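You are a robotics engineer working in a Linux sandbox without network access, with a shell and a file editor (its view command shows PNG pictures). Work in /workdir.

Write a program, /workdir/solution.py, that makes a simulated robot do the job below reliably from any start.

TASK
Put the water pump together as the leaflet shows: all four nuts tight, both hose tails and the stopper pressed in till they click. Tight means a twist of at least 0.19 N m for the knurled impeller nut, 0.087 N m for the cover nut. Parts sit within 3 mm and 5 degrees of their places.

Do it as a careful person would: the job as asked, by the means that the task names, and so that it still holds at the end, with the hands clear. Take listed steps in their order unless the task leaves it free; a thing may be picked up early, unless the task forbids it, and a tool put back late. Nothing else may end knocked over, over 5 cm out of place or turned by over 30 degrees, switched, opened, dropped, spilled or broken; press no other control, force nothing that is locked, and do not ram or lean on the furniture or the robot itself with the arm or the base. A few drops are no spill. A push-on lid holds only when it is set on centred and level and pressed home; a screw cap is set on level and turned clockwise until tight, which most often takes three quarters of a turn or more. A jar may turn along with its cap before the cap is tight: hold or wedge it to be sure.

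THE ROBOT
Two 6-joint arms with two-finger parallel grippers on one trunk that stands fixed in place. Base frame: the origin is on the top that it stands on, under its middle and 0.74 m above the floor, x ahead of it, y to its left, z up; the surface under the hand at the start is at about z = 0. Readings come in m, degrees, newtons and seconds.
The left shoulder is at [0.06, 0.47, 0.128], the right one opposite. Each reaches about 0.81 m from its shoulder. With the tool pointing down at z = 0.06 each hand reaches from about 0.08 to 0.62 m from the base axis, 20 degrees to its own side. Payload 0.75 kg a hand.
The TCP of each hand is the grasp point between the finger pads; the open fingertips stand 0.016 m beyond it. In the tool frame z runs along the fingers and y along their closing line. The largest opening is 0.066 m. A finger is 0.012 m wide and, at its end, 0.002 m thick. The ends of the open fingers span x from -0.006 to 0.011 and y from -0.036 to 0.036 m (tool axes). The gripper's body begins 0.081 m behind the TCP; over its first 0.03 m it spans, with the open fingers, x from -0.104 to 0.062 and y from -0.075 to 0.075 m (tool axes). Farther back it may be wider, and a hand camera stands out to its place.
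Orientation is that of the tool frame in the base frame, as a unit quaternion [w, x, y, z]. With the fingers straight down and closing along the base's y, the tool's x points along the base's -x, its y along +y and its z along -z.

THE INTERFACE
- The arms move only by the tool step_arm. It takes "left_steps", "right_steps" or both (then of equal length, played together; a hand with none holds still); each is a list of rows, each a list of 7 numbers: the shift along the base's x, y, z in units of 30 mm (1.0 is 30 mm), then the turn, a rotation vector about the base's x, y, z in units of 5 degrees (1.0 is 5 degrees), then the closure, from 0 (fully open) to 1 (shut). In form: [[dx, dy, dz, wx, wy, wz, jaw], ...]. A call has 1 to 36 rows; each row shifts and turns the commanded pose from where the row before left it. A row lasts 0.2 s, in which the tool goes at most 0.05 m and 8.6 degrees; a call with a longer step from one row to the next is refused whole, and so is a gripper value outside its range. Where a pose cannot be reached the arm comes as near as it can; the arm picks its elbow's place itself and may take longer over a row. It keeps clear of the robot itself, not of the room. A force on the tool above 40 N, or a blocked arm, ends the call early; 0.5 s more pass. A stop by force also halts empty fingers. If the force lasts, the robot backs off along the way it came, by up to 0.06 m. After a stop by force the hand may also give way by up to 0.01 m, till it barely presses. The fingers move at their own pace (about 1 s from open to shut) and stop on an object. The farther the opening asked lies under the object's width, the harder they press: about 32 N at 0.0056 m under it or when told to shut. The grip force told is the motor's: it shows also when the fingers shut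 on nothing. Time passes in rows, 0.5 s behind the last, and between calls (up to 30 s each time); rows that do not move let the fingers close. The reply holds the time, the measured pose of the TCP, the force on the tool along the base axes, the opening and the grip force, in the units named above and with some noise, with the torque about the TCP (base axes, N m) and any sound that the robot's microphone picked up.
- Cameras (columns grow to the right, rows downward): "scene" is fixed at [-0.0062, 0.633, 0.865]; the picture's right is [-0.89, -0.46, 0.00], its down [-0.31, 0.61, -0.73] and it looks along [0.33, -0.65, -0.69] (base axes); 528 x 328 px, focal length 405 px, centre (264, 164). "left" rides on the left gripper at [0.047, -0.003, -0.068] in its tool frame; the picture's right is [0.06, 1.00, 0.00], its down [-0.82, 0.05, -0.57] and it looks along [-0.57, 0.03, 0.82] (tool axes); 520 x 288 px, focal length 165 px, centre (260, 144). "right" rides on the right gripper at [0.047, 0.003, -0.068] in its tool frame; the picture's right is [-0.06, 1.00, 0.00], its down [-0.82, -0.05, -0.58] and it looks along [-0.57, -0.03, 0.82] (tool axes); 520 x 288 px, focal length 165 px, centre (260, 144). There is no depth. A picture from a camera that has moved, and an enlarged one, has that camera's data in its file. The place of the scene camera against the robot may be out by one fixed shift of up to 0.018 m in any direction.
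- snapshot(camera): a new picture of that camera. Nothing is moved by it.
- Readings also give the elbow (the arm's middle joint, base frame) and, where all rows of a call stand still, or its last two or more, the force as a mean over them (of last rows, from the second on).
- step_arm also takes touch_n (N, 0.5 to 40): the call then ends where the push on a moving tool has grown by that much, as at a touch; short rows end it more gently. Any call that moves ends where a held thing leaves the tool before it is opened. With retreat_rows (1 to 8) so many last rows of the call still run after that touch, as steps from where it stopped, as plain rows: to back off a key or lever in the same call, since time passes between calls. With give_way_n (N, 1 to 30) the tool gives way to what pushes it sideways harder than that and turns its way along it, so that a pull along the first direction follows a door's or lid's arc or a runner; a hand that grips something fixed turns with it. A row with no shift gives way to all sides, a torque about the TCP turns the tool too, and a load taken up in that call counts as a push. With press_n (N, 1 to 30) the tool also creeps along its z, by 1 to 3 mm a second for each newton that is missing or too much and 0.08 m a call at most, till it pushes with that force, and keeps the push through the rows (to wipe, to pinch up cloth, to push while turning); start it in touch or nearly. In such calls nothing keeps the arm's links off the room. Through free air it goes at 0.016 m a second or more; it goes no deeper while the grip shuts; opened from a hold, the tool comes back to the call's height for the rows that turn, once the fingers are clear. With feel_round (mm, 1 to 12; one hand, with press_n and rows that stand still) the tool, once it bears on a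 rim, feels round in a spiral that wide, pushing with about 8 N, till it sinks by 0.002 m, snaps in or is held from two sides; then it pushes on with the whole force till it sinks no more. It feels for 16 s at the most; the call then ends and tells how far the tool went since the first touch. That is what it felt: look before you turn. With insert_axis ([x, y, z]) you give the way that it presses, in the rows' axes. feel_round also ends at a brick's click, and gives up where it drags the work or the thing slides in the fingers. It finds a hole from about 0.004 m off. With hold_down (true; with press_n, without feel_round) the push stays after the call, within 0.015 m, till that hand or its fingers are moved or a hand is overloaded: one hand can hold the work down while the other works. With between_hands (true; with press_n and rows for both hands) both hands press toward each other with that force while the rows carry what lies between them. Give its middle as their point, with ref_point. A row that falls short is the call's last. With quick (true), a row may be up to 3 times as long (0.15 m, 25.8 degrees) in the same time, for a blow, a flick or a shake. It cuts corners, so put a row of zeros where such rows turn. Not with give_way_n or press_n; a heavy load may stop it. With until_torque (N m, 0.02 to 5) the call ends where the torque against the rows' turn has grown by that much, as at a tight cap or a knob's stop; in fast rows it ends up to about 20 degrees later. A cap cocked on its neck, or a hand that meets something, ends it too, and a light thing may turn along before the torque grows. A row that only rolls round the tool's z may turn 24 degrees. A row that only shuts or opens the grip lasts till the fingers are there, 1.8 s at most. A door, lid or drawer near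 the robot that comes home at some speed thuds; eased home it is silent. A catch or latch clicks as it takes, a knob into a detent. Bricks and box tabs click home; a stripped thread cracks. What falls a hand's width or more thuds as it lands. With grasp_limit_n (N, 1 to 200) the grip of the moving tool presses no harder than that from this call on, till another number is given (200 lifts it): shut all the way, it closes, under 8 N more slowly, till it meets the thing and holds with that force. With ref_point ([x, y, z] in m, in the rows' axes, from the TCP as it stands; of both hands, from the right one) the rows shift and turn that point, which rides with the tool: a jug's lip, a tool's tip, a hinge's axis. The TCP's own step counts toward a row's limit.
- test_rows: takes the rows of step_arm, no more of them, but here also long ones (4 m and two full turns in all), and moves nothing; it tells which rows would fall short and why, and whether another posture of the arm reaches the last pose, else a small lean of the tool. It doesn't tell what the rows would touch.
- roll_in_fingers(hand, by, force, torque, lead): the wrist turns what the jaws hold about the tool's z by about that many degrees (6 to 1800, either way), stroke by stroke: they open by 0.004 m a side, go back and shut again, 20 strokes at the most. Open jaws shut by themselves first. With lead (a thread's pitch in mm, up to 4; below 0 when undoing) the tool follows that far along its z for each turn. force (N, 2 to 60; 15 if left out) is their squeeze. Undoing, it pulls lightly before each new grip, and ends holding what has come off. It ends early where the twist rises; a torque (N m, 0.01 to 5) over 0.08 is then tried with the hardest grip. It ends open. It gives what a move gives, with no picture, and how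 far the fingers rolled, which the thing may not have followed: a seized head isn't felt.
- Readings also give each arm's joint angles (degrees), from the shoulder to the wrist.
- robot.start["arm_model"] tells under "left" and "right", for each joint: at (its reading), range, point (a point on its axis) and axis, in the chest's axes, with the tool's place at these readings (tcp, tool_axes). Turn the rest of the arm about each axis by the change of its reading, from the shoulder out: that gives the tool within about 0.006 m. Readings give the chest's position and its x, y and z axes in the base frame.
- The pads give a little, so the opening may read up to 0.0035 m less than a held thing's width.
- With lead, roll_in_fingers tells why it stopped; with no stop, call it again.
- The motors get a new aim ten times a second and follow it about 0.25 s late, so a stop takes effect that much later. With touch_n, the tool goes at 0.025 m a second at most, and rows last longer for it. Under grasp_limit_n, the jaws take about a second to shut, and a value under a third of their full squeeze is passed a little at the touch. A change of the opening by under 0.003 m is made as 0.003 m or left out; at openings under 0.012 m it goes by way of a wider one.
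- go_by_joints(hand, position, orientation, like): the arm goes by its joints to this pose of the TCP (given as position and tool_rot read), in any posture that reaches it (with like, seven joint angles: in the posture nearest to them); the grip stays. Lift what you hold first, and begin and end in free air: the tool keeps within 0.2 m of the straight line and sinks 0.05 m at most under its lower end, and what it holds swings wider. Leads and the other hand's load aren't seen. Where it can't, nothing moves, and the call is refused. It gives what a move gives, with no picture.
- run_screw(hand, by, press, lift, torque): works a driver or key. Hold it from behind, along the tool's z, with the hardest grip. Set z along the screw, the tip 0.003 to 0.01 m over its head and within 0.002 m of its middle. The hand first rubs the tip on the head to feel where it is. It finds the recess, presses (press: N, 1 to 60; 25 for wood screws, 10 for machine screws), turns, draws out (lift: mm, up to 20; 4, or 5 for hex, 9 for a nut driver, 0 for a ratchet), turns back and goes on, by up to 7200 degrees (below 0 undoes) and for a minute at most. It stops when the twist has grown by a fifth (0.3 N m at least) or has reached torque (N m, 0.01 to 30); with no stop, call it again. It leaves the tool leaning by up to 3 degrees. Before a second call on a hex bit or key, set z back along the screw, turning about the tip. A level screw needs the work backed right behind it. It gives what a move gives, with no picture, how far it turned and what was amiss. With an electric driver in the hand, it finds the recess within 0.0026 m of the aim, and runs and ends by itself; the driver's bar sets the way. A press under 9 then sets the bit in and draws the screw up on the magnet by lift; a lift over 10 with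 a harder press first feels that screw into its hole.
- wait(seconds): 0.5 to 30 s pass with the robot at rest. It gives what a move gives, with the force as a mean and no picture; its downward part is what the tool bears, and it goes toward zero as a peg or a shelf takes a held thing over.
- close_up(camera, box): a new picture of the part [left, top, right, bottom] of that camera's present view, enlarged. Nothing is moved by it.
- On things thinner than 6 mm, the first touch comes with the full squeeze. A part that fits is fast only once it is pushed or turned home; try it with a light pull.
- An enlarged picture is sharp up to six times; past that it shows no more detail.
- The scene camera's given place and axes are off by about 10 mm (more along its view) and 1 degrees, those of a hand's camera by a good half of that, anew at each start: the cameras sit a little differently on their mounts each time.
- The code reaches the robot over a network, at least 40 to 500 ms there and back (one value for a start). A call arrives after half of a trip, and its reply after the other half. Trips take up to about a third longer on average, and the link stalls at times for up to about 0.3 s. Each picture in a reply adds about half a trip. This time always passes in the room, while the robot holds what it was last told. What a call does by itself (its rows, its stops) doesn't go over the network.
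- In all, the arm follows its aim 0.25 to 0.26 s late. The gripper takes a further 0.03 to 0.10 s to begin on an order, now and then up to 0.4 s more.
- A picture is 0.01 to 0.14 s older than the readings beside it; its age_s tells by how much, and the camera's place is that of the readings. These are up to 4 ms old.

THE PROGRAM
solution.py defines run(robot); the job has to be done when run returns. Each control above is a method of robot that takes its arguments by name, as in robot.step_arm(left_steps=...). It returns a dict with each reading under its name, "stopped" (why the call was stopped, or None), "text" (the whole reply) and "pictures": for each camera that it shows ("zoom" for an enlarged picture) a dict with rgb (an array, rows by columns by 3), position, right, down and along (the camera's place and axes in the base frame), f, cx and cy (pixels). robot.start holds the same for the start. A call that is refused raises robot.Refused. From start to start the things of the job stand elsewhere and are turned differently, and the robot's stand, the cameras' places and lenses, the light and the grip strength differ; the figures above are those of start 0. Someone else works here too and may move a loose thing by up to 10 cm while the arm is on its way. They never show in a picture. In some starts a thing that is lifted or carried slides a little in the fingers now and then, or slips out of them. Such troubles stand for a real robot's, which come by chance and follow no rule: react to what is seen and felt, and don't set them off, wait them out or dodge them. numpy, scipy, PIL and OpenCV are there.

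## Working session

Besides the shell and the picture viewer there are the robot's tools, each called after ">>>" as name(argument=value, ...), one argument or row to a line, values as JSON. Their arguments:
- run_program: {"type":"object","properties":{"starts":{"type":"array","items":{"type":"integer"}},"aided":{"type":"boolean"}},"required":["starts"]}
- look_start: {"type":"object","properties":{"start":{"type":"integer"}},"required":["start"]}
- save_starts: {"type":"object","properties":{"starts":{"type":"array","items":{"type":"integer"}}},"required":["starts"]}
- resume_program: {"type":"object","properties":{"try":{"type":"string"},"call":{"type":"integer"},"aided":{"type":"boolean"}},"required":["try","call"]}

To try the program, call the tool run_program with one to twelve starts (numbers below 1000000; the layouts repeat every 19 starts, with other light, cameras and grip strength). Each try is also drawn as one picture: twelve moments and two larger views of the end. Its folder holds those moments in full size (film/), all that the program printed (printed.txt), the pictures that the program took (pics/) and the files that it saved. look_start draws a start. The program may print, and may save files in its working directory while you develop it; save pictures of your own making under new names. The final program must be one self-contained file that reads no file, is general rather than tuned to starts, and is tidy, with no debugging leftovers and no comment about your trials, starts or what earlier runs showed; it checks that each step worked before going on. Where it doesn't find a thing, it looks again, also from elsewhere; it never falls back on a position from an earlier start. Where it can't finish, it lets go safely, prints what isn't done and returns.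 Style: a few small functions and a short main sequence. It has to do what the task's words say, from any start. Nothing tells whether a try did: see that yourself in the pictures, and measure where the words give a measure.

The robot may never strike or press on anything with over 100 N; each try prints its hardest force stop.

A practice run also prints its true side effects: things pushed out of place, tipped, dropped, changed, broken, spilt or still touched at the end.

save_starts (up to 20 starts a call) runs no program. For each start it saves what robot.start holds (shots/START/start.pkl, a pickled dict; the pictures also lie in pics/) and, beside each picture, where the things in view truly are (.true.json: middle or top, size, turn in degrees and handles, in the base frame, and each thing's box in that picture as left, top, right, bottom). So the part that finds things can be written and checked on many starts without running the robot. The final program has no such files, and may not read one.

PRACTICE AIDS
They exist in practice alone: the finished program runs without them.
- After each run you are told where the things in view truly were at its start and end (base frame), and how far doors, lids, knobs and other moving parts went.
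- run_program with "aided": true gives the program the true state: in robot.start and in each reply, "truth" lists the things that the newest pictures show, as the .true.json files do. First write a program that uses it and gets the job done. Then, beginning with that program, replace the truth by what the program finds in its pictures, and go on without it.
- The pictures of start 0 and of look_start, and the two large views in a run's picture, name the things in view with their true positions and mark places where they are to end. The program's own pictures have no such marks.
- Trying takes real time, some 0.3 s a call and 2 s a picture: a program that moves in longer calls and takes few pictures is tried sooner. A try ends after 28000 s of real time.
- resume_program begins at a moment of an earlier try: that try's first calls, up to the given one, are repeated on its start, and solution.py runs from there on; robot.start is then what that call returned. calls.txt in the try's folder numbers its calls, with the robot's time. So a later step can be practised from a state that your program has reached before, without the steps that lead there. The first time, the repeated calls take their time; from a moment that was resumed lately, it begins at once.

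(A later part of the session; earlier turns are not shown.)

```bash
cd /workdir && cat src/c_parts.py src/d_arm.py
```

```text
# ---------------------------------------------------------------- the things of the job

STUDS = ray(np.array([0, 120, 240])) * 49
BOARD_TOP, FLANGE_TOP, FULL_OPENING = 0.012, 0.137, 0.066

MOTOR = Shape((0, 0, 0, "0 -12 blue, 58 -12 blue, 58 0 blue, 0 0"),
              (0, 0, 0, "5 0 any ~, 5 34.6 metal, 4 34.6 metal ~, 4 46 metal ~, 3 47 metal, 0 47"),
              *[(x, y, 0, "3 0 metal ~, 3 29 metal ~, 2 30 metal, 0 30") for x, y, _ in STUDS])
MOTOR_BODY = Shape((0, 0, 0, "0 -125 any, 56 -125 any, 56 -12 any, 0 -12"))
MOTOR_FOOT = Shape((0, 0, 4, "0 -125 black, 70 -125 black, 70 -113 black, 0 -113"))
RING = Shape((0, 0, 0, "5.35 0 black, 15 0 black, 15 4.8 black, 13.15 4.8 white, 13.15 9 white, 5.35 9 any, 5.35 0 ~"))
SEAL = Shape((0, 0, 0, "5.3 0 black, 12 0 black, 12 4.5 any, 11 5 any ~, 11 10.8 any ~, 12 10.8 metal, 12 14 metal,"
                       "5.3 14 black, 5.3 0 ~"))
IMPELLER = Shape((0, 0, 0, "5.15 0 brass, 23.65 0 brass, 28.5 0 brass ~, 28.5 8.5 brass, 23.65 8.5 brass, 11 8.5 brass,"
                           "11 14 brass, 5.15 14 any, 5.15 0 ~"))
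KNURLED = Shape((0, 0, 0, "4.15 0 metal, 12.8 0 metal, 12.8 11 metal, 4.15 11 any, 4.15 0 ~"))
GASKET = Shape((0, 0, 0, "35.6 0 red, 58 0 red, 58 3 red, 35.6 3 red, 35.6 0 ~"),
               *[(x, y, 0, "3.5 3.01 any ~, 3.4 3.01") for x, y, _ in STUDS])
COVER = Shape((0, 0, 0, "0 0 blue, 58 0 blue, 58 7.4 blue, 34.4 7.4 blue, 34.4 50 blue, 0 50"),
              *[(0, y, 0, "13.5 50 blue, 13.5 67.8 blue, 9.25 67.8 any, 9.25 52 ~") for y in (17.45, -17.45)],
              (24, 0, 0, "7.05 50 blue, 7.05 67.8 blue, 4.1 67.8 any, 4.1 52 ~"),
              *[(x, y, 0, "3.35 7.41 any ~, 3.25 7.41") for x, y, _ in STUDS])
NUT = Shape((0, 0, 6, "0 0 metal, 5.12 0 metal, 5.12 18.3 metal, 0 18.3"), (0, 0, 0, "3.15 -0.01 any, 3.2 -0.01 ~"),
            (0, 0, 0, "3.2 18.31 any ~, 3.15 18.31"))
STOPPER = Shape((0, 0, 0, "0 0 yellow, 2.85 0 yellow, 4.05 1.5 yellow ~, 4.05 15.9 yellow, 7 15.9 yellow, 7 30 yellow, 0 30"))
STRAINER = Shape((0, 0, 0, "8.8 28 black ~, 8.8 0 metal, 12.5 0 metal, 12.5 28.9 metal, 9 32 metal, 0 32"))
BLACK_TAIL, ORANGE_TAIL = (
    Shape((0, 0, 0, f"0 0 {p}, 7.9 0 {p}, 9.15 1.5 {p} ~, 9.15 16"), (0, 0, 8, f"0 16 {p}, 12.5 16 {p}, 12.5 26.1 {p}, 0 26.1"),
          (0, 0, 0, f"8.5 26.1 {p}, 7.15 34 {p} ~, 8.5 34 {p}, 7.15 42 {p} ~, 8.5 42 {p}, 7 50 {p}, 4.8 50 any, 0 50"))
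    for p in ("black", "orange"))


# A nut's pitch (mm), the grip's height over its seat (mm), the grip to run it down (N) and the twist to read (N m).
Thread = namedtuple("Thread", "pitch height grip twist")


class Thing:
    """A part of the pump. Lengths are in mm, and heights run along its own axis."""
    T = None            # its pose, once that is known
    mounted = False     # whether it is on the pump
    score = 0           # how sure its picture was
    tilts = (0, 90)     # how its axis may stand when it rests
    period = 15         # turned by this angle, it is the same
    two_ended = False   # either end may be up
    reach = 0           # how far from its axis it is gripped
    force = 200         # the hardest grip (N)
    lean = 30           # how far the hand may lean from its axis to put it on
    bite = 2.5          # sunk this far, it is surely on
    let_go = 0          # the height over its seat at which the fingers open
    top = None          # the height of the face to press on, and the opening for that
    tight_fit = False   # it has to be pressed home
    thread = None       # if it is a nut
    slack = 2.0         # how far over its seat it may seem to stand in the end

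    def __init__(self, name, shape, base=None, seat=(0, 0, 0), entry=0, width=0, heights=(), **facts):
        """Its seat is a place on its base; at the entry height over that, it first meets its shaft, stud or socket."""
        self.name, self.shape, self.base, self.seat = name, shape, base, pose(np.multiply(seat, MM))
        self.entry, self.width, self.heights = entry, width * MM, heights
        vars(self).update(facts)
        self.spins = spin(np.arange(0, 360, self.period))

    @property
    def middle(self):
        return carry(self.T, self.shape.middle)

    @property
    def place(self):
        return self.base.T @ self.seat

    def symmetries(self):
        flip = rise(2 * self.shape.middle[2]) @ pose(turn=[180, 0, 0])
        return np.concatenate([self.spins, self.spins @ flip]) if self.two_ended else self.spins

    def grips(self, slew=0):
        """Poses of the hand in the part's frame, and a cost for each. A deep grip is best; one by the ends is for need.

        With a slew, the fingers come at the part askew and straighten it as they shut."""
        turns, flips = (range(0, self.period, 15), (0, 180)) if self.reach else (range(0, self.period, 180), [0])
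        leans = range(-135, 136, 15) if self.period <= 15 else range(-45, 46, 15)
        turn, lean, height, depth, flip = np.array(list(product(turns, leans, self.heights, (4, 2, 0), flips)), float).T
        place = pose(np.c_[0 * turn, 0 * turn + self.reach, height] * MM, [slew, 0, 0])
        grips = spin(turn) @ place @ leaning(0, lean, flip) @ rise(depth * MM)
        cost = (4 - depth) / 2 + np.abs(height - self.heights[0]) / 3
        if 90 not in self.tilts:
            return grips, cost
        return np.r_[grips, pose(self.shape.middle, [90 + slew / 2, 0, 0]) @ rise(np.array([3, 1.5, 0]) * MM)], np.r_[cost, 2, 3, 4]

    def span(self, grips):
        """The part's width between the fingers in these grips."""
        return np.where(np.abs(grips[..., 2, 1]) > 0.7, 2 * self.shape.middle[2], self.width)


def pump_parts(motor):
    """The parts in the leaflet's order."""
    cover = Thing("cover", COVER, motor, (0, 0, 3), 27, 62, [60], tilts=[0], period=360, top=(67.8, 10))
    black, orange = (Thing(f"{colour} hose tail", shape, cover, (0, y, 51.8), 16, 26, [21], tilts=(90, 0), lean=65, let_go=5,
                           top=(26.1, 19.5), tight_fit=True)
                     for colour, shape, y in (("black", BLACK_TAIL, 17.45), ("orange", ORANGE_TAIL, -17.45)))
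    return [Thing("ceramic ring", RING, motor, (0, 0, 0), 47, 30, [5.5, 7], top=(9, 14)),
            Thing("shaft seal", SEAL, motor, (0, 0, 9), 38, 24, [7, 9], top=(14, 14), tight_fit=True),
            Thing("impeller", IMPELLER, motor, (0, 0, 23), 24, 57, [5.5, 7], tilts=[0], top=(14, 13)),
            Thing("impeller nut", KNURLED, motor, (0, 0, 37), 10, 26, [6, 8], two_ended=True, bite=0.7, let_go=8,
                  thread=Thread(1.25, 5, 16, 0.33)),
            Thing("gasket", GASKET, motor, (0, 0, 0), 30, 22.4, [2.5, 1.2], tilts=[0], period=120, reach=46.8, force=15, let_go=25.5,
                  slack=30),
            cover,
            *[Thing(f"cover nut {i + 1}", NUT, cover, stud + 7.4 * UP, 19.6, 11.5, [11, 13], tilts=(90, 0), two_ended=True,
                    lean=65, let_go=6, thread=Thread(1, 16, 200, 0.2)) for i, stud in enumerate(STUDS)],
            Thing("stopper", STOPPER, cover, (24, 0, 51.9), 15.9, 14, [23, 25], tilts=(90, 180), lean=65, let_go=5,
                  top=(30, 6), tight_fit=True),
            black, orange,
            Thing("strainer", STRAINER, black, (0, 0, 26.1), 24, 25, [21, 17], lean=65, top=(32, 8))]


def finger_edges(width):
    """The edges of both fingers that their own camera sees against the table."""
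    lines = []
    for side in (-1, 1):
        y = width / MM / 2
        lines += [[(4.9 + 0.207 * d, side * (y + 1.75 + 0.438 * d), -d) for d in (1, 22)],
                  [(-4.9 - 0.355 * d, side * (y - 0.07 + 0.1 * d), -d) for d in (1, 22)],
                  [(x, side * y, 0) for x in (-4.2, 4.2)]]
    return Shape(lines=lines)


def finger_planes(width):
    """Each finger, a little enlarged, as the planes that bound it (inside is negative)."""
    return [np.array([[0, 0, 1, -0.8 * MM], [1, 0, 0.21, -5.7 * MM], [-1, 0, 0.36, -5.7 * MM],
                      [0, -side, -0.1, width / 2 - 0.8 * MM], [0, side, 0.45, -width / 2 - 2.6 * MM]])
            for side in (-1, 1)]


def hand_points(width):
    """Points on the hand, each with the room (last column) that it needs round it."""
    fingers = [(x * (4.9 + (0.207 if x > 0 else 0.355) * d), side * (width / MM / 2 + y), -d, d / 12)
               for d in (0, 5, 10, 16, 23, 31, 40, 55, 75) for x in (-1, 0, 1) for side in (-1, 1)
               for y in (0.1 * d, 1.75 + 0.44 * d)]
    body = product((-38, 0, 30), (-75, -38, 0, 38, 75), (-97, -130), [10])
    bracket = product((-68, -97), (-25, 25), (-106, -150), [10])
    camera = product([60], (-22, 22), (-79, -105), [10])
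    return np.array([*fingers, *body, *bracket, *camera, (0, 0, -180, 45)]) * MM

# ---------------------------------------------------------------- one arm

USUAL_SAG = np.array([0, -1.7, -0.5, 0, 0, 0])
USUAL_FRICTION = np.array([0.08, 1.15, 0.4, 0.1, 0.15, 0.1])
TIP = np.array([2.5, 0, 16, 0, 0, 0])


class Arm:
    """One arm. The hand's frame lies between the fingertips; the trim makes up for what the motors misread."""

    def __init__(self, robot, side):
        self.robot, self.side, start = robot, side, robot.start
        self.shoulder = np.add(start["chest position"], start["arm_model"][side]["point"][1])
        self.read(start)
        picture = start["pictures"][side]
        self.mount = inv(self.tool) @ self.camera_pose(picture)
        self.focal, self.frame = picture["f"], np.array(picture["rgb"].shape[1::-1])
        self.lens = inv(nudge(np.eye(4), TIP)) @ self.mount
        self.trim, self.sag, self.friction = np.zeros(14), USUAL_SAG, USUAL_FRICTION
        self.command, self.aim, self.bias, self.way = self.q, self.q, np.zeros(6), np.zeros(6)
        self.jaw, self.adrift, self.stops = 0.0, True, 0
        self.held, self.hold, self.source, self.sightings = None, None, None, []

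    def read(self, reply):
        self.reply, self.width = reply, reply[self.side + "_width"]
        w, x, y, z = reply[self.side + "_tool_rot"]
        self.tool = pose(reply[self.side + "_position"], Rotation.from_quat([x, y, z, w]).as_rotvec(degrees=True))
        self.q = backward(pose(-self.shoulder) @ self.tool)[0]

    @staticmethod
    def camera_pose(picture):
        axes = np.c_[picture["right"], picture["down"], picture["along"]]
        return pose(picture["position"], Rotation.from_matrix(axes).as_rotvec(degrees=True))

    def frames(self, trim):
        return pose(self.shoulder + trim[11:] * MM), nudge(np.eye(4), TIP + trim[5:11]), np.r_[trim[:5], 0]

    def hands(self, q, trim=None):
        """True poses of the hand at rows of joint readings."""
        base, tip, offset = self.frames(self.trim if trim is None else trim)
        return base @ forward(q + offset)[2] @ tip

    def joints(self, T):
        """Joint readings at which the hand truly has these poses."""
        base, tip, offset = self.frames(self.trim)
        return backward(inv(base) @ T @ inv(tip)) - offset

    def reach(self, T):
        """Joint readings for one pose; where that is too far off, with the hand leant outward as little as need be."""
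        hinge = np.cross(ray(bearing(T[:3, 3] - self.shoulder)), UP)
        q = self.joints(nudge(T, np.outer(np.arange(0, 25, 0.25), np.r_[0, 0, 0, hinge])))
        return q[np.argmax(q[:, 2] > JOINT_LOW[2])]

    @property
    def hand(self):
        return self.hands(self.q)[0]

    @property
    def holding(self):
        return bool(self.held) and abs(self.width - self.held.span(inv(self.hold)) + 0.0015) < 0.004

    def nearest(self, poses):
        return poses[np.abs(self.joints(poses) - self.q).sum(1).argmin()]

    def rows(self, commands):
        """Joint commands as rows, split where a row would be too long."""
        rows = []
        for q in commands:
            step = gap(*forward([self.command, q])[2])
            only_roll = np.abs(q - self.command)[:5].max() < 1e-6
            count = int(max(norm(step[:3]) / 42, norm(step[3:]) / (22 if only_roll else 7.8))) + 1
            T, self.command = forward(np.linspace(self.command, q, count + 1))[2], q
            rows += [[*row, self.jaw] for row in (gap(T[:-1], T[1:]) / [30, 30, 30, 5, 5, 5]).tolist()]
        return rows

    def jaw_row(self, width):
        self.jaw = float(np.clip(1 - width / FULL_OPENING, 0, 1))
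        return [[0.0] * 6 + [self.jaw]]

    def play(self, rows, **options):
        for i in range(0, len(rows), 36):
            self.read(self.robot.step_arm(**{self.side + "_steps": rows[i:i + 36]}, **options))
            if self.reply["stopped"] or "out of reach" in self.reply["text"]:
                self.aim, self.bias, self.way, self.adrift = self.q, np.zeros(6), np.zeros(6), True
                self.command, self.stops = self.lead(self.q), self.stops + 1
                raise (Failed if self.stops < 8 else GiveUp)(f"the {self.side} arm was held up")

    def anchor(self):
        """Rows only tell steps; this sets the commanded pose itself, so that it is known. Needs free air."""
        T = pose(self.shoulder) @ forward(self.command)[2][0]
        x, y, z, w = Rotation.from_matrix(T[:3, :3]).as_quat().tolist()
        with suppress(self.robot.Refused):
            self.read(self.robot.go_by_joints(hand=self.side, position=T[:3, 3].tolist(), orientation=[w, x, y, z],
                                              like=list(self.reply[self.side + "_joint angles"])))
            self.adrift = False

    @staticmethod
    def load(q):
        """How the joints' sag and friction scale: the shoulder's grow as the arm stretches."""
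        elbow, wrist, T = forward(q)
        lever = np.hypot(*(0.4 * elbow + 0.6 * wrist + 0.6 * T[:, :3, 3])[0, :2])
        return np.array([[1, lever, 1, 1, 1, 1], [1, lever + 0.3, 1, 1, 1, 1]])

    def lead(self, q):
        """The command that brings the joints to q against gravity, and against friction the way they move."""
        return q + self.bias + (self.load(q) * [self.sag, self.way * self.friction]).sum(0)

    def drive(self, path, learn=False, settle=False):
        """Leads the joints along the path. In free air, learns their sag and friction from the error left.

        Settling takes the push against friction off again, so that the joints then hold still."""
        commands, turned, run = [], self.aim, np.zeros(6)
        for q in path:
            moved = np.abs(q - turned) > 0.08
            way = np.where(moved, np.sign(q - turned), self.way)
            run = run * (way == self.way) + moved * np.abs(q - turned)
            self.way, turned = way, np.where(moved, q, turned)
            commands.append(self.lead(q))
        self.aim = path[-1]
        if settle:
            self.way = np.zeros(6)
            commands += [commands[-1]] * 2 + [self.lead(self.aim)] * 2
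        self.play(self.rows(commands))
        if learn:
            step = 0.15 * np.clip(self.aim + self.bias - self.q, -1, 1) * (run > 1) * [0, 1, 1, 0, 0, 0] / self.load(self.q)
            self.sag, self.friction = self.sag + step[0], self.friction + 0.5 * self.way * step[1]

    def line(self, start, end, pace):
        """The joint path that takes the hand straight from one pose to another by at most so many mm a row."""
        step = gap(start, end)
        count = int(max(norm(step[:3]), 3 * norm(step[3:])) / pace) + 1
        path = np.array([self.reach(nudge(start, step * (i + 1) / count)) for i in range(count)])
        if joint_room(path).min() < -3 or np.abs(np.diff([*self.joints(start), *path], axis=0)).max() > 40:
            raise Failed(f"the {self.side} arm does not reach")
        return list(path)

    def glide(self, T, pace=4, learn=False):
        """Moves the hand straight to pose T; gives what is left of the way."""
        self.drive(self.line(self.hands(self.aim)[0], T, pace), learn)
        return gap(self.hand, T)

    def rates(self, point):
        """How a point that rides with the hand moves for a degree of each joint."""
        at, *moved = self.hands(self.q + np.r_[[np.zeros(6)], np.eye(6) * 0.1]) @ point
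        return gap(at, np.array(moved)) * 10

    def arrive(self, T, point=np.eye(4), within=1.0, depth=1.0):
        """Glides to pose T, till a point that rides with the hand is in its place. Gives the miss that is left.

        The joints stick and slip in small moves, so a miss is mended by a new run-up. The shoulder and the pan may
        not move at all; half of their error is left to the other joints."""
        back, weight = gap(T, self.hands(self.aim)[0])[:3], np.array([1, 1, 1, 0.05, 0.05, 0.5])
        back = pose(back / norm(back) * 0.012) @ T
        self.drive(self.line(self.hands(self.aim)[0], T, 3), settle=True)
        for tries in range(24):
            miss, rates = gap(self.hand @ point, T @ point), self.rates(point)
            aside = norm((miss - rates[1] * miss[2] / rates[1, 2])[:2])
            if aside < within + 0.025 * tries and abs(miss[2]) < depth + 0.08 * tries:
                break
            outer = np.linalg.lstsq((rates[2:] * weight).T, miss * weight)[0]
            self.bias = np.clip(self.bias + (self.aim - self.q + np.r_[0, 0, outer]) / min(2.5 + tries, 6), -1.5, 1.5)
            self.drive(self.line(T, back, 6) + self.line(back, T, 3), settle=True)
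        return gap(self.hand @ point, T @ point)

    def sink(self, depth):
        """Lowers the hand by so many mm with the shoulder alone, so that no other joint slips."""
        step = np.eye(6)[1] * depth / -self.rates(np.eye(4))[1, 2]
        self.drive(self.aim + np.outer([0.25, 0.5, 0.75, 1], step))

    def relax(self):
        """Commands the joints to where they are, so that the hand does not push."""
        self.aim, self.bias, self.way = self.q, np.zeros(6), np.zeros(6)
        self.play(self.rows([self.lead(self.q)]))

    def roll_rows(self, degrees):
        """Rows that turn the last joint alone."""
        self.aim = self.aim + np.eye(6)[5] * degrees
        return self.rows([self.command + np.eye(6)[5] * degrees] * 2)

    def open(self, width):
        self.play(self.jaw_row(width))

    def shut(self, force):
        self.play(self.jaw_row(0) * 2, grasp_limit_n=force)

    @property
    def force(self):
        return np.array(self.reply[self.side + "_force"])

    @property
    def twist(self):
        return -np.dot(self.reply[self.side + "_torque"], self.tool[:3, 2])

    def view(self, point, radius):
        """An enlarged picture of the ball round a point of the room."""
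        seen = carry(inv(self.hand @ self.lens), point)
        size, depth = self.frame, max(seen[2], 0.02)
        half = size / size[1] * np.clip(self.focal * radius * norm(seen) / depth ** 2, 24, size[1] / 2)
        centre = np.clip(self.focal * seen[:2] / depth + size / 2, half, size - half)
        box = np.clip(np.round([*centre - half, *centre + half]), 0, [*size, *size]).astype(int).tolist()
        picture = self.robot.close_up(camera=self.side, box=box)["pictures"]["zoom"]
        self.q = backward(pose(-self.shoulder) @ self.camera_pose(picture) @ inv(self.mount))[0]
        view = View(picture, self.hand @ self.lens, [planes @ inv(self.hand) for planes in finger_planes(self.width)])
        view.q = self.q
        return view

    def learn_lens(self):
        """Finds how the camera sits against the fingers, from pictures of them at two openings."""
        views, shapes = [], []
        for width in (0.03, FULL_OPENING):
            self.play(self.jaw_row(width) * 3)
            view = self.view(self.hand[:3, 3], 0.033)
            view.T, view.fingers = self.lens, []
            views.append(view)
            shapes.append(finger_edges(self.width))
        spread = np.array([6, 6, 6, 0.5, 0.5, 0.5])
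        T, share = best_fit(views[:1], shapes[0], np.eye(4), spread, tries=40, reaches=(24, 16, 10, 6, 4, 3))
        T, share = fit(views[1:], shapes[1], T, spread, prior=np.eye(4), reaches=(8, 5, 4, 3))
        if share < 0.6:
            raise Failed(f"the {self.side} camera does not show its fingers")
        self.lens = inv(T) @ self.lens
```

```bash
cd /workdir && cat src/e_plan.py src/f_look.py
```

```text
# ---------------------------------------------------------------- the bench, and ways through it

TRUNK = Shape((0, 0, 0, "0 0 any, 60 0 any, 60 70 any, 35 70 any, 35 900 any, 0 900"))
ARM_BASE = Shape((0, 0, 0, "0 0 any, 108 0 any, 108 25 any, 75 25 any, 75 220 any, 0 220"))
MOTOR_BOXES = [((0, 0, -0.119), (0.07, 0.07, 0.006)), ((-0.055, 0, -0.06), (0.025, 0.035, 0.03))]


def box_distance(points, T, middle, half):
    return (np.abs(carry(inv(T), points) - middle) - half).max(1)


class Bench:
    """All that is known of the work place. Boxes are (pose, middle, half size), balls (x, y, z, radius)."""

    def __init__(self, robot):
        self.arms, self.motor = [Arm(robot, side) for side in ("left", "right")], Thing("motor", MOTOR, mounted=True, period=360)
        self.things, self.site = pump_parts(self.motor), np.eye(4)
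        self.board, self.leaflet, self.balls, self.ground = None, None, np.zeros((0, 4)), np.zeros((0, 3))

    def solids(self, skip=()):
        skip = [*skip, *[arm.held for arm in self.arms]]
        body = [] if self.motor.T is None else [(MOTOR_BODY, self.motor.T)]
        return body + [(t.shape, t.T) for t in [self.motor, *self.things] if t.T is not None and t not in skip]

    def clearance(self, points, skip=()):
        """How far points are from all that stands on the table."""
        d, boxes = np.full(len(points), 0.07), [self.leaflet] if self.leaflet else []
        if self.motor.T is not None:
            boxes += [(self.motor.T, *box) for box in MOTOR_BOXES]
        for shape, T in self.solids(skip) + [(TRUNK, np.eye(4))] + [(ARM_BASE, pose(a.shoulder * [1, 1, 0])) for a in self.arms]:
            near = np.flatnonzero(((points - carry(T, shape.middle)) ** 2).sum(1) < (shape.radius + 0.06) ** 2)
            d[near] = np.minimum(d[near], shape.distance(carry(inv(T), points[near])))
        low = np.flatnonzero(points[:, 2] < 0.08)
        d[low] = np.minimum(d[low], (cdist(points[low], self.balls[:, :3]) - self.balls[:, 3]).min(1, initial=1))
        return np.min([d] + [box_distance(points, *box) for box in boxes], 0)

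    def floor(self, points):
        """How far points are from the table and the board."""
        return np.minimum(points[:, 2], box_distance(points, *self.board) if self.board else points[:, 2] - BOARD_TOP)

    def room(self, arm, T, width, skip=(), load=False):
        """The least clearance (m) of hand, forearm and load at each pose of the hand."""
        T, points = T.reshape(-1, 4, 4), hand_points(width)
        if load and arm.held:
            outline = carry(arm.hold, arm.held.shape.fixed[0][::5])
            points = np.r_[points, np.c_[outline, np.zeros(len(outline))]]
        elbow, wrist, _ = forward(arm.joints(T))
        links = arm.shoulder + np.stack([wrist + (elbow - wrist) * u for u in (0, 0.2, 0.4)], 1)
        world = np.concatenate([carry(T, points[:, :3]), links], 1).reshape(-1, 3)
        d = np.minimum(self.clearance(world, skip), self.floor(world))
        return (d.reshape(len(T), -1) - np.r_[points[:, 3], [0.035] * 3]).min(1)

    def merit(self, arm, T, width, skip=()):
        """Rates poses of the hand by their clearance and joint room; at -inf they are unfit."""
        shape, T = T.shape[:-2], T.reshape(-1, 4, 4)
        slack, room = joint_room(arm.joints(T)), np.zeros(len(T))
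        for some in np.array_split(np.flatnonzero(slack > 2), len(T) // 400 + 1):
            if len(some):
                room[some] = self.room(arm, T[some], width, skip) / MM
        return np.where(room > 0.6, -2 / np.maximum(room, 0.1) - 12 / np.maximum(slack, 1), -np.inf).reshape(shape)

    def path(self, arm, corners):
        """The joint path through these corners in steps of a row, or None if it passes too near something."""
        path = [corners[0]]
        for a, b in zip(corners, corners[1:]):
            step = gap(*arm.hands(np.array([a, b])))
            path += list(np.linspace(a, b, int(max(norm(step[:3]) / 26, np.abs(b - a).max() / 6)) + 2)[1:])
        T = arm.hands(np.array(path))
        room = self.room(arm, T, arm.width, load=True)
        from_ends = [room[i] + 0.25 * norm(T[:, :3, 3] - T[i, :3, 3], axis=1) for i in (0, -1)]
        return np.array(path[1:]) if np.all(room > np.min(from_ends, 0).clip(max=0.025) - 0.004) else None

    def travel(self, arm, q):
        """Takes the arm to these joint angles, by raised corners where the straight way is not free."""
        routes = [[arm.aim, q]]
        for spread in np.linspace(2, 18, 300):
            swing = RNG.normal(size=(2, 6)) * [1, 0, 1, 0, 1, 0] * spread - RNG.uniform(0, 2.5, (2, 1)) * spread * np.eye(6)[1]
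            routes.append([arm.aim, *np.clip([arm.aim, q] + swing, JOINT_LOW, JOINT_HIGH), q])
        for route in routes:
            path = self.path(arm, route)
            if path is not None:
                arm.bias = np.zeros(6)
                arm.drive(path, learn=not arm.adrift)
                return arm.anchor() if arm.adrift else None
        raise Failed(f"there is no free way for the {arm.side} arm")

    def park(self, arm):
        self.travel(arm, np.array([np.copysign(12, arm.shoulder[1]), -22, 92, 0, 95, 0]))

    def go(self, arm, T):
        """Takes this hand to pose T, and the other one out of its way."""
        for other in self.arms:
            if other is not arm and other.q[0] * np.sign(other.shoulder[1]) < 8:
                self.park(other)
        self.travel(arm, arm.reach(T))

# ---------------------------------------------------------------- getting one's bearings

def viewpoints(bench, arm, point, distance, leans=(0, 15, 30, 45)):
    """Free poses of the hand from which its camera sees the point clear of the fingers."""
    turn, lean, roll = np.array(list(product(range(-60, 61, 30), leans, range(-90, 91, 45)))).T
    T = leaning(bearing(point - arm.shoulder) + turn, lean, roll)
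    T[:, :3, 3] = point - carry(T, [arm.lens[:3, 3]])[:, 0] - distance * (T[:, :3, :3] @ [-0.29, 0, 0.957])
    return T[(joint_room(arm.joints(T)) > 12) & (bench.room(arm, T, FULL_OPENING, load=True) > 0.02)]


def take_view(bench, point, distance, whim=0.0, slant=0, arms=None):
    """Brings a camera to where it sees the point past all else, at about this slant; with whim, from a chance side."""
    for arm in arms or sorted(bench.arms, key=lambda arm: norm(arm.shoulder - point) + whim * RNG.normal() / 20):
        poses = viewpoints(bench, arm, point, distance)
        if len(poses):
            sight = (poses @ arm.lens)[:, :3, 3] - point
            free = bench.clearance((point + sight[:, None] * np.linspace(0.3, 0.9, 8)[:, None]).reshape(-1, 3))
            cost = np.abs(angle(sight, UP) - slant) / 10 + np.abs(arm.joints(poses) - arm.q).sum(1) / 150 + whim * RNG.normal(size=len(poses))
            bench.go(arm, poses[np.argmin(cost - 200 * free.reshape(len(poses), -1).min(1).clip(max=0.03))])
            if arm.width < 0.06 and not arm.held:
                arm.open(FULL_OPENING)
            return arm
    raise Failed("there is no place to look from")


def look_down(bench, point, radius, distance, **how):
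    """A picture of the ball round a point, from above."""
    return take_view(bench, point, distance, **how).view(point, radius)


def look(bench, arm, thing, T=None, margin=0.008):
    """A close-up of a thing, with all that may hide it as screens."""
    T = thing.T if T is None else T
    view = arm.view(carry(T, thing.shape.middle), thing.shape.radius + margin)
    view.screens = [s for s in bench.solids([thing]) if norm(s[1][:3, 3] - T[:3, 3]) < 0.2]
    if arm.held and arm.held is not thing:
        view.screens.append((arm.held.shape, arm.hand @ arm.hold))
    return view


def patches(view, mask, height):
    """The connected patches of a mask, the largest first: (area in square mm, place on that level, mask)."""
    mask = cv2.morphologyEx(mask.astype(np.uint8), cv2.MORPH_OPEN, np.ones((3, 3)))
    count, labels, stats, centres = cv2.connectedComponentsWithStats(cv2.morphologyEx(mask, cv2.MORPH_CLOSE, np.ones((5, 5))))
    places = view.on_plane(centres, height)
    areas = stats[:, 4] * (carry(inv(view.T), places)[:, 2] / view.f / MM) ** 2
    return [(areas[i], places[i], labels == i) for i in np.argsort(-areas) if i > 0 and areas[i] > 40]


def sight_motor(view, T, turns):
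    """Seeks the motor widely round pose T; gives its pose and the share of its edges that were found."""
    reach = view.f * 0.06 / norm(T[:3, 3] - view.T[:3, 3])
    fits = [fit([view], MOTOR, start, doubt(10, 15, 6, 6), reaches=(16, 10, 6, 4, 3))
            for start in scan(view, MOTOR, np.array([rise(h) @ T @ spin(a) for a in turns for h in (-0.02, 0, 0.02)]), reach)[:12]]
    return max(fits, key=lambda f: f[1])


def fit_trims(bench):
    """Fits both arms' trims, and the motor's place on the board, to all sightings of the motor."""
    spread = np.r_[np.tile([2.5] * 5 + [3, 3, 3, 1.5, 1.5, 3, 6, 6, 6], 2), 50, 50, 10]

    def motor(x):
        return nudge(bench.motor.T, [x[28], x[29], 0, 0, 0, x[30]])

    def misses(x):
        rows = [x / spread]
        for arm, trim in zip(bench.arms, (x[:14], x[14:28])):
            if arm.sightings:
                q, seen = map(np.array, zip(*arm.sightings))
                rows.append((gap(arm.hands(q, trim) @ arm.lens @ seen, motor(x)) / np.repeat([0.3, 0.12], 3)).ravel())
        return np.concatenate(rows)
    x = least_squares(misses, np.r_[bench.arms[0].trim, bench.arms[1].trim, 0, 0, 0], loss="soft_l1", f_scale=2).x
    bench.arms[0].trim, bench.arms[1].trim, bench.motor.T = x[:14], x[14:28], motor(x)


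def find_motor(bench):
    """Looks at each large blue thing till one is the motor."""
    for y, arm in product((0, -0.15, 0.15, -0.3, 0.3), bench.arms):
        with suppress(Failed):
            view = look_down(bench, np.array([0.3, y, 0.1]), 1, 0.33, arms=[arm])
            for area, place, _ in patches(view, view.tints == BLUE, FLANGE_TOP):
                if area > 2500 and 0.1 < place[0] < 0.55 and abs(place[1]) < 0.4:
                    near = look_down(bench, place, 0.11, 0.25, arms=[arm])
                    T, share = sight_motor(near, pose(place), range(0, 120, 10))
                    if share > 0.55:
                        bench.motor.T = pose([*T[:2, 3], FLANGE_TOP]) @ spin(bearing(T[:2, 0]))
                        arm.sightings.append((near.q, inv(near.T) @ T))
                        return fit_trims(bench)
    raise Failed("the motor is not to be seen")


def calibrate(bench, arm):
    """Looks at the motor from several sides, and learns from that where the hand truly is."""
    motor, tried = bench.motor, []
    for _ in range(16):
        wide = len(arm.sightings) < 3
        poses = viewpoints(bench, arm, motor.middle, 0.22 if wide else 0.16, leans=(0, 20, 40))
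        if tried:
            unlike = norm((arm.joints(poses)[:, None] - tried) * [2, 2, 2, 1, 1, 0.7], axis=2).min(1)
            bench.go(arm, poses[np.argsort(unlike)[int(len(poses) * RNG.uniform(0.85, 0.99))]])
        else:
            bench.go(arm, arm.nearest(poses))
        tried.append(arm.q)
        view = look(bench, arm, motor, margin=0.035 if wide else 0)
        T, share = sight_motor(view, motor.T, range(-16, 17, 8)) if wide else best_fit(
            [view], MOTOR, motor.T, doubt(3, 3, 1, 1.5), tries=10, reaches=(24, 16, 10, 6, 4, 3))
        if share > 0.55:
            arm.sightings.append((view.q, inv(view.T) @ T))
            fit_trims(bench)
        if len(arm.sightings) >= 8:
            return
    raise Failed(f"the {arm.side} camera does not find the motor")


def find_leaflet(bench, views):
    """The box that the leaflet fills: it leans back from the nearest edge of the large white patch behind the motor."""
    points = np.zeros((0, 3))
    for view in views:
        ground = carry(inv(bench.site), view.on_plane(view.grid(1), BOARD_TOP).reshape(-1, 3)).reshape(*view.tints.shape, 3)
        light = view.tone.mean(2) > 1.08 * np.median(view.tone.mean(2)[view.tints <= WOOD])
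        behind = (np.abs(ground[..., 0] - 0.3) < 0.2) & (np.abs(ground[..., 1]) < 0.45)
        for area, _, mask in patches(view, (view.tints == GREY) & light & behind, BOARD_TOP):
            if area > 6000:
                points = np.r_[points, ground[mask]]
    if not len(points):
        raise Failed("the leaflet is not to be seen")
    near = np.percentile(points[:, 0], 0.2)
    sides = np.percentile(points[points[:, 0] < near + 0.04, 1], [0, 100])
    return bench.site @ pose([near, sides.mean(), BOARD_TOP], [0, 24, 0]), (0.1, 0, 0.15), (0.1, np.ptp(sides) / 2 + 0.01, 0.16)


def get_bearings(bench):
    """Learns the hands' true poses, and finds the motor, the way it faces and the leaflet."""
    for arm in bench.arms:
        bench.travel(arm, np.array([np.copysign(25, arm.shoulder[1]), -8, 102, 0, 78, 0]))
        arm.learn_lens()
    find_motor(bench)
    for arm in bench.arms:
        calibrate(bench, arm)
    views = [look_down(bench, bench.motor.T[:3, 3] + [0.07, 0, -0.05], 1, 0.33, arms=[arm]) for arm in bench.arms[::-1]]
    for view in views:
        view.screens = bench.solids()
    bench.motor.T = max(bench.motor.T @ spin(np.arange(0, 360, 120)),
                        key=lambda T: sum(fit([view], MOTOR_FOOT, T, doubt(3, 2, 0.5, 1), reaches=(6, 4, 3))[1] for view in views))
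    bench.site = pose(bench.motor.T[:3, 3] * [1, 1, 0]) @ spin((bearing(bench.motor.T[:2, 0]) + 45) % 90 - 45)
    bench.leaflet = find_leaflet(bench, views)


# ---------------------------------------------------------------- finding the parts

LIKELY, SURE = 0.36, 0.5     # picture scores
Blob = namedtuple("Blob", "area place mask tints")


def open_ground(bench, view, margin=0.003):
    """The pixels at which the camera sees the ground past the fingers and all known things."""
    px = view.grid(4)
    free = view.shows(view.on_plane(px.reshape(-1, 2), 0.02))
    for height in (0.005, 0.014, 0.022, 0.03, 0.045, 0.06, 0.08, 0.1, 0.13):
        free[free] = bench.clearance(view.on_plane(px.reshape(-1, 2)[free], height)) > margin
    return cv2.resize(free.reshape(px.shape[:2]).astype(np.uint8), view.size, interpolation=cv2.INTER_NEAREST) > 0


def blobs(view, free):
    """The patches that have a sharp outline, as stains in the wood have not, and are no label on the blue cover."""
    spans = [(cv2.dilate(view.tone, np.ones((n, n))) - cv2.erode(view.tone, np.ones((n, n)))).max(2) for n in (4, 11)]
    found = []
    for tints in ([GREY], [BLUE], [RED], [*range(RED + 1, len(TINTS))]):
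        for area, place, mask in patches(view, np.isin(view.tints, tints) & free, 0.02):
            border = cv2.morphologyEx(mask.astype(np.uint8), cv2.MORPH_GRADIENT, np.ones((3, 3))) > 0
            step, sharpness = np.percentile([spans[0][border], spans[0][border] / (spans[1][border] + 1)], 80, axis=1)
            if step > 18 and sharpness > 0.5 and np.mean(view.tints[border & ~mask] == BLUE) < 0.5:
                found.append(Blob(area, place, mask, tints))
    return sorted(found, key=lambda blob: -blob.area)


def suspects(bench, view, blob):
    """The loose parts that may be this blob, by its colour and size."""
    tint = np.bincount(view.tints[blob.mask]).argmax()
    return [t for t in bench.things if not t.mounted and 0.04 < blob.area / (np.pi * (t.shape.radius / MM) ** 2) < 1.6
            and max(PAINTS[paint][tint] for paint in t.shape.paint if paint != "any") >= 0.6]


def resting_poses(thing, view, place):
    """The ways in which the thing may rest so that its middle shows where the place does."""
    shape, around = thing.shape, ray(np.arange(0, 360, 10))
    x, y = np.clip(view.pixels(place + around * (shape.radius + 0.008)), 0, view.size - 1).astype(int).T
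    board, wood = (view.tints[y, x] == tint for tint in (BOARD, WOOD))
    ways = [(0, floor) for floor, seen in ((BOARD_TOP, board.sum() > 2), (0, wood.sum() > 2)) if seen] or [(0, BOARD_TOP)]
    outward = ray(bearing(around[wood].sum(0) - around[board].sum(0)))
    poses = []
    for tilt in thing.tilts:
        slopes = [] if len(ways) < 2 else [18] if tilt == 90 else [a for a in (11, 22, 35, 50) if a * shape.radius < 1.3]
        yaws = range(0, 360, 10) if tilt == 90 or shape is COVER else [0]
        for yaw, roll, (slope, floor) in product(yaws, shape.rolls[::2] if tilt == 90 else shape.rolls,
                                                 ways + [(a, 0) for a in slopes] + [(0, 2 * BOARD_TOP)] * (shape is GASKET)):
            T = pose(turn=np.cross(UP, outward) * slope) @ spin(yaw) @ pose(turn=[0, tilt, 0]) @ spin(roll) @ pose(-shape.middle)
            poses.append(pose(view.on_plane(view.pixels(place), floor - carry(T, shape.fixed[0])[:, 2].min())) @ T)
    return np.array(poses)


def recognise(view, thing, blob):
    """How well the thing explains the blob, and at which pose. One of the wrong size would seem to float or sink."""
    shape, results = thing.shape, []
    reach = view.f * (0.006 + 0.35 * shape.radius) / norm(blob.place - view.T[:3, 3])
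    for resting in scan(view, shape, scan(view, shape, resting_poses(thing, view, blob.place), reach)[:60], reach / 3)[:12]:
        T, share = fit([view], shape, resting, doubt(3, 2, 5, 8), reaches=(9, 6, 4, 3))
        if thing.period > 15:
            turns = np.arange(0, 120, 3) if shape is GASKET else np.arange(-9, 10, 3)
            T = max(T @ spin(turns), key=lambda T: view.match(shape, T, 3)[3].mean())
            T, share = fit([view], shape, T, doubt(3, 2, 5, 8), reaches=(6, 4, 3))
        paint, covered = likeness(view, shape, T, blob.mask)
        shown, afloat = view.shows(carry(T, shape.fixed[0])).mean(), carry(T - resting, shape.middle)[2]
        results.append((share * paint * shown * covered ** 0.5 / (1 + (afloat / 0.007) ** 4), T))
    return max(results, key=lambda result: result[0])


def examine(bench, blob, whim):
    """Takes a close look at the whole of a blob; gives score and pose for each shape that it may well be."""
    radius = 0
    for _ in range(3):
        radius, first = max(radius, 0.025 + np.sqrt(blob.area) * 0.55 * MM), blob
        view = look_down(bench, blob.place, radius, 0.13 + radius, whim=whim)
        close = norm(view.on_plane(view.grid(1), 0.02) - blob.place, axis=2) < radius / 2
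        blob = next((b for b in blobs(view, open_ground(bench, view)) if b.tints == first.tints and close[b.mask].any()), None)
        if blob is None:
            return {}
        if not (blob.mask[[6, -7]].any() or blob.mask[:, [6, -7]].any() or blob.area > 3 * first.area):
            break
    view.screens = [s for s in bench.solids() if norm(s[1][:3, 3] - blob.place) < 0.2]
    find = {shape: recognise(view, t, blob) for shape, t in {t.shape: t for t in suspects(bench, view, blob)}.items()}
    return {shape: result for shape, result in find.items() if result[0] > max(0.25, 0.8 * best_score(find))}


def best_score(find):
    return max((score for score, _ in find.values()), default=0)


def assign(wanted, finds):
    """Shares the finds out among the wanted parts so that they fit best as a whole."""
    scores = np.array([[find.get(thing.shape, [0])[0] for find in finds] for thing in wanted])
    for thing in wanted:
        thing.score, thing.T = 0, None
    for i, j in zip(*linear_sum_assignment(scores * (scores > LIKELY), maximize=True)):
        if scores[i, j] > LIKELY:
            wanted[i].score, wanted[i].T = finds[j][wanted[i].shape]


def note_board(bench, view, free):
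    """Adds the picture's board and wood to those seen before, and fits the board's rectangle to them."""
    px = view.grid(6).reshape(-1, 2)
    x, y = px.astype(int).T
    points, tints = view.on_plane(px, BOARD_TOP), view.tints[y, x]
    keep = free[y, x] & (tints <= WOOD) & (angle(view.T[:3, 3] - points, UP) < 50)
    bench.ground = np.r_[bench.ground, np.c_[carry(inv(bench.site), points)[:, :2], 1 - 2 * tints][keep]]
    low, high = np.full(2, -1.0), np.full(2, 1.0)
    for axis in (0, 1, 0, 1):
        strip = bench.ground[(bench.ground[:, 1 - axis] > low[1 - axis]) & (bench.ground[:, 1 - axis] < high[1 - axis])]
        strip = strip[np.argsort(strip[:, axis])]
        total = np.cumsum(strip[:, 2])
        if (strip[:, 2] > 0).sum() < 300:
            return
        last = np.argmax(total - np.minimum.accumulate(total))
        low[axis], high[axis] = strip[[total[:last + 1].argmin(), last], axis]
    bench.board = bench.site, (*(low + high) / 2, 0), (*(high - low) / 2, BOARD_TOP)


def note_clutter(bench, views):
    """Fills what else lies on the board, such as the gasket's rest and the nut driver, with balls."""
    balls = []
    for view in views:
        px = view.grid(1)
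        ground = view.on_plane(px.reshape(-1, 2), BOARD_TOP)
        inside = (np.abs(carry(inv(bench.site), ground) - bench.board[1]) < np.array(bench.board[2]) - [0.008, 0.008, -1]).all(1)
        inside &= angle(view.T[:3, 3] - ground, UP) < 45
        mask = (view.tints != BOARD) & inside.reshape(px.shape[:2]) & open_ground(bench, view, 0.002)
        depth = cv2.distanceTransform(np.pad(mask.astype(np.uint8), 1), cv2.DIST_L2, 5)[1:-1, 1:-1]
        for pixel, size in zip(*[a[(depth > 3) & (depth > cv2.dilate(depth, np.ones((5, 5))) - 0.3)] for a in (px, depth)]):
            radius = min(size * carry(inv(view.T), view.on_plane(pixel, 0.02))[2] / view.f, 0.017)
            ball = np.r_[view.on_plane(pixel, BOARD_TOP + radius), radius]
            if radius > 0.003 and norm(np.reshape(balls, (-1, 4)) - ball, axis=1).min(initial=1) > 0.7 * radius:
                balls.append(ball)
    balls = np.reshape(balls, (-1, 4))
    bench.balls = balls[bench.clearance(balls[:, :3], [t for t in bench.things if t.shape is GASKET]) > balls[:, 3] + 0.006]


def tiles(bench, places, whim):
    """Looks at these places of the table in their order, as many at a time as a picture shows."""
    while len(places := places[(bench.clearance(places + 0.01 * UP) > 0.004) & (places[:, 0] > 0)]):
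        spot = places[norm(places - places[0], axis=1) < 0.11].mean(0)
        try:
            view = look_down(bench, spot if bench.clearance(spot[None] + 0.05 * UP) > 0.02 else places[0], 0.085, 0.21, whim=whim)
        except Failed:
            places = places[norm(places - places[0], axis=1) > 0.05]
            continue
        free = open_ground(bench, view)
        note_board(bench, view, free)
        yield view, [blob for blob in blobs(view, free) if angle(view.T[:3, 3] - blob.place, UP) < 55 and suspects(bench, view, blob)]
        seen = np.pad(cv2.erode(np.pad(free.astype(np.uint8), 1), np.ones((21, 21)))[1:-1, 1:-1], 1)
        x, y = np.clip(view.pixels(places) + 1, 0, view.size + 1).astype(int).T
        places = places[1:][((seen[y, x] == 0) | (angle(view.T[:3, 3] - places, UP) > 50))[1:]]


def sweep(bench, wanted, near=None, whim=0.0):
    """Seeks the wanted parts round a place, or all over the board; if need be, also farther off. Gives the pictures."""
    local = np.array(list(product(np.arange(-0.28, 0.3, 0.02), np.arange(-0.52, 0.53, 0.02), [BOARD_TOP])))
    places, views, finds, examined = carry(bench.site, local), [], [], np.zeros((0, 3))
    order = local @ [0.3, 1, 0] if near is None else norm((places - near)[:, :2], axis=1)
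    inner = (np.abs(local[:, :2]) < [0.19, 0.41]).all(1) if near is None else order < 0.15
    for zone, enough in ((inner, 1 if near is None else SURE), (~inner, LIKELY)):
        pictures = tiles(bench, places[zone][np.argsort(order[zone])], whim)
        while min(thing.score for thing in wanted) < enough and (tile := next(pictures, None)):
            views.append(tile[0])
            for blob in tile[1]:
                if norm(examined - blob.place, axis=1).min(initial=1) > 0.015 and bench.clearance(blob.place[None]) > 0.003:
                    examined = np.r_[examined, [blob.place]]
                    with suppress(Failed):
                        finds.append(examine(bench, blob, whim))
                        if 0 < best_score(finds[-1]) < SURE:
                            finds[-1] = max(finds[-1], examine(bench, blob, whim + 2), key=best_score)
                    assign(wanted, finds)
    return views


def survey(bench, whim=0.0):
    """Finds all loose parts anew, and what else lies on the board."""
    loose, bench.balls = [thing for thing in bench.things if not thing.mounted], np.zeros((0, 4))
    assign(loose, [])
    note_clutter(bench, sweep(bench, loose, whim=whim))


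def find_again(bench, thing, near):
    """Seeks a part that is not where it was, more than once and from other sides."""
    if thing.T is None:
        sweep(bench, [thing], near)
    for whim in (1, 2):
        if thing.T is None:
            survey(bench, whim)
    if thing.T is None:
        raise GiveUp(f"the {thing.name} is not to be found")
```

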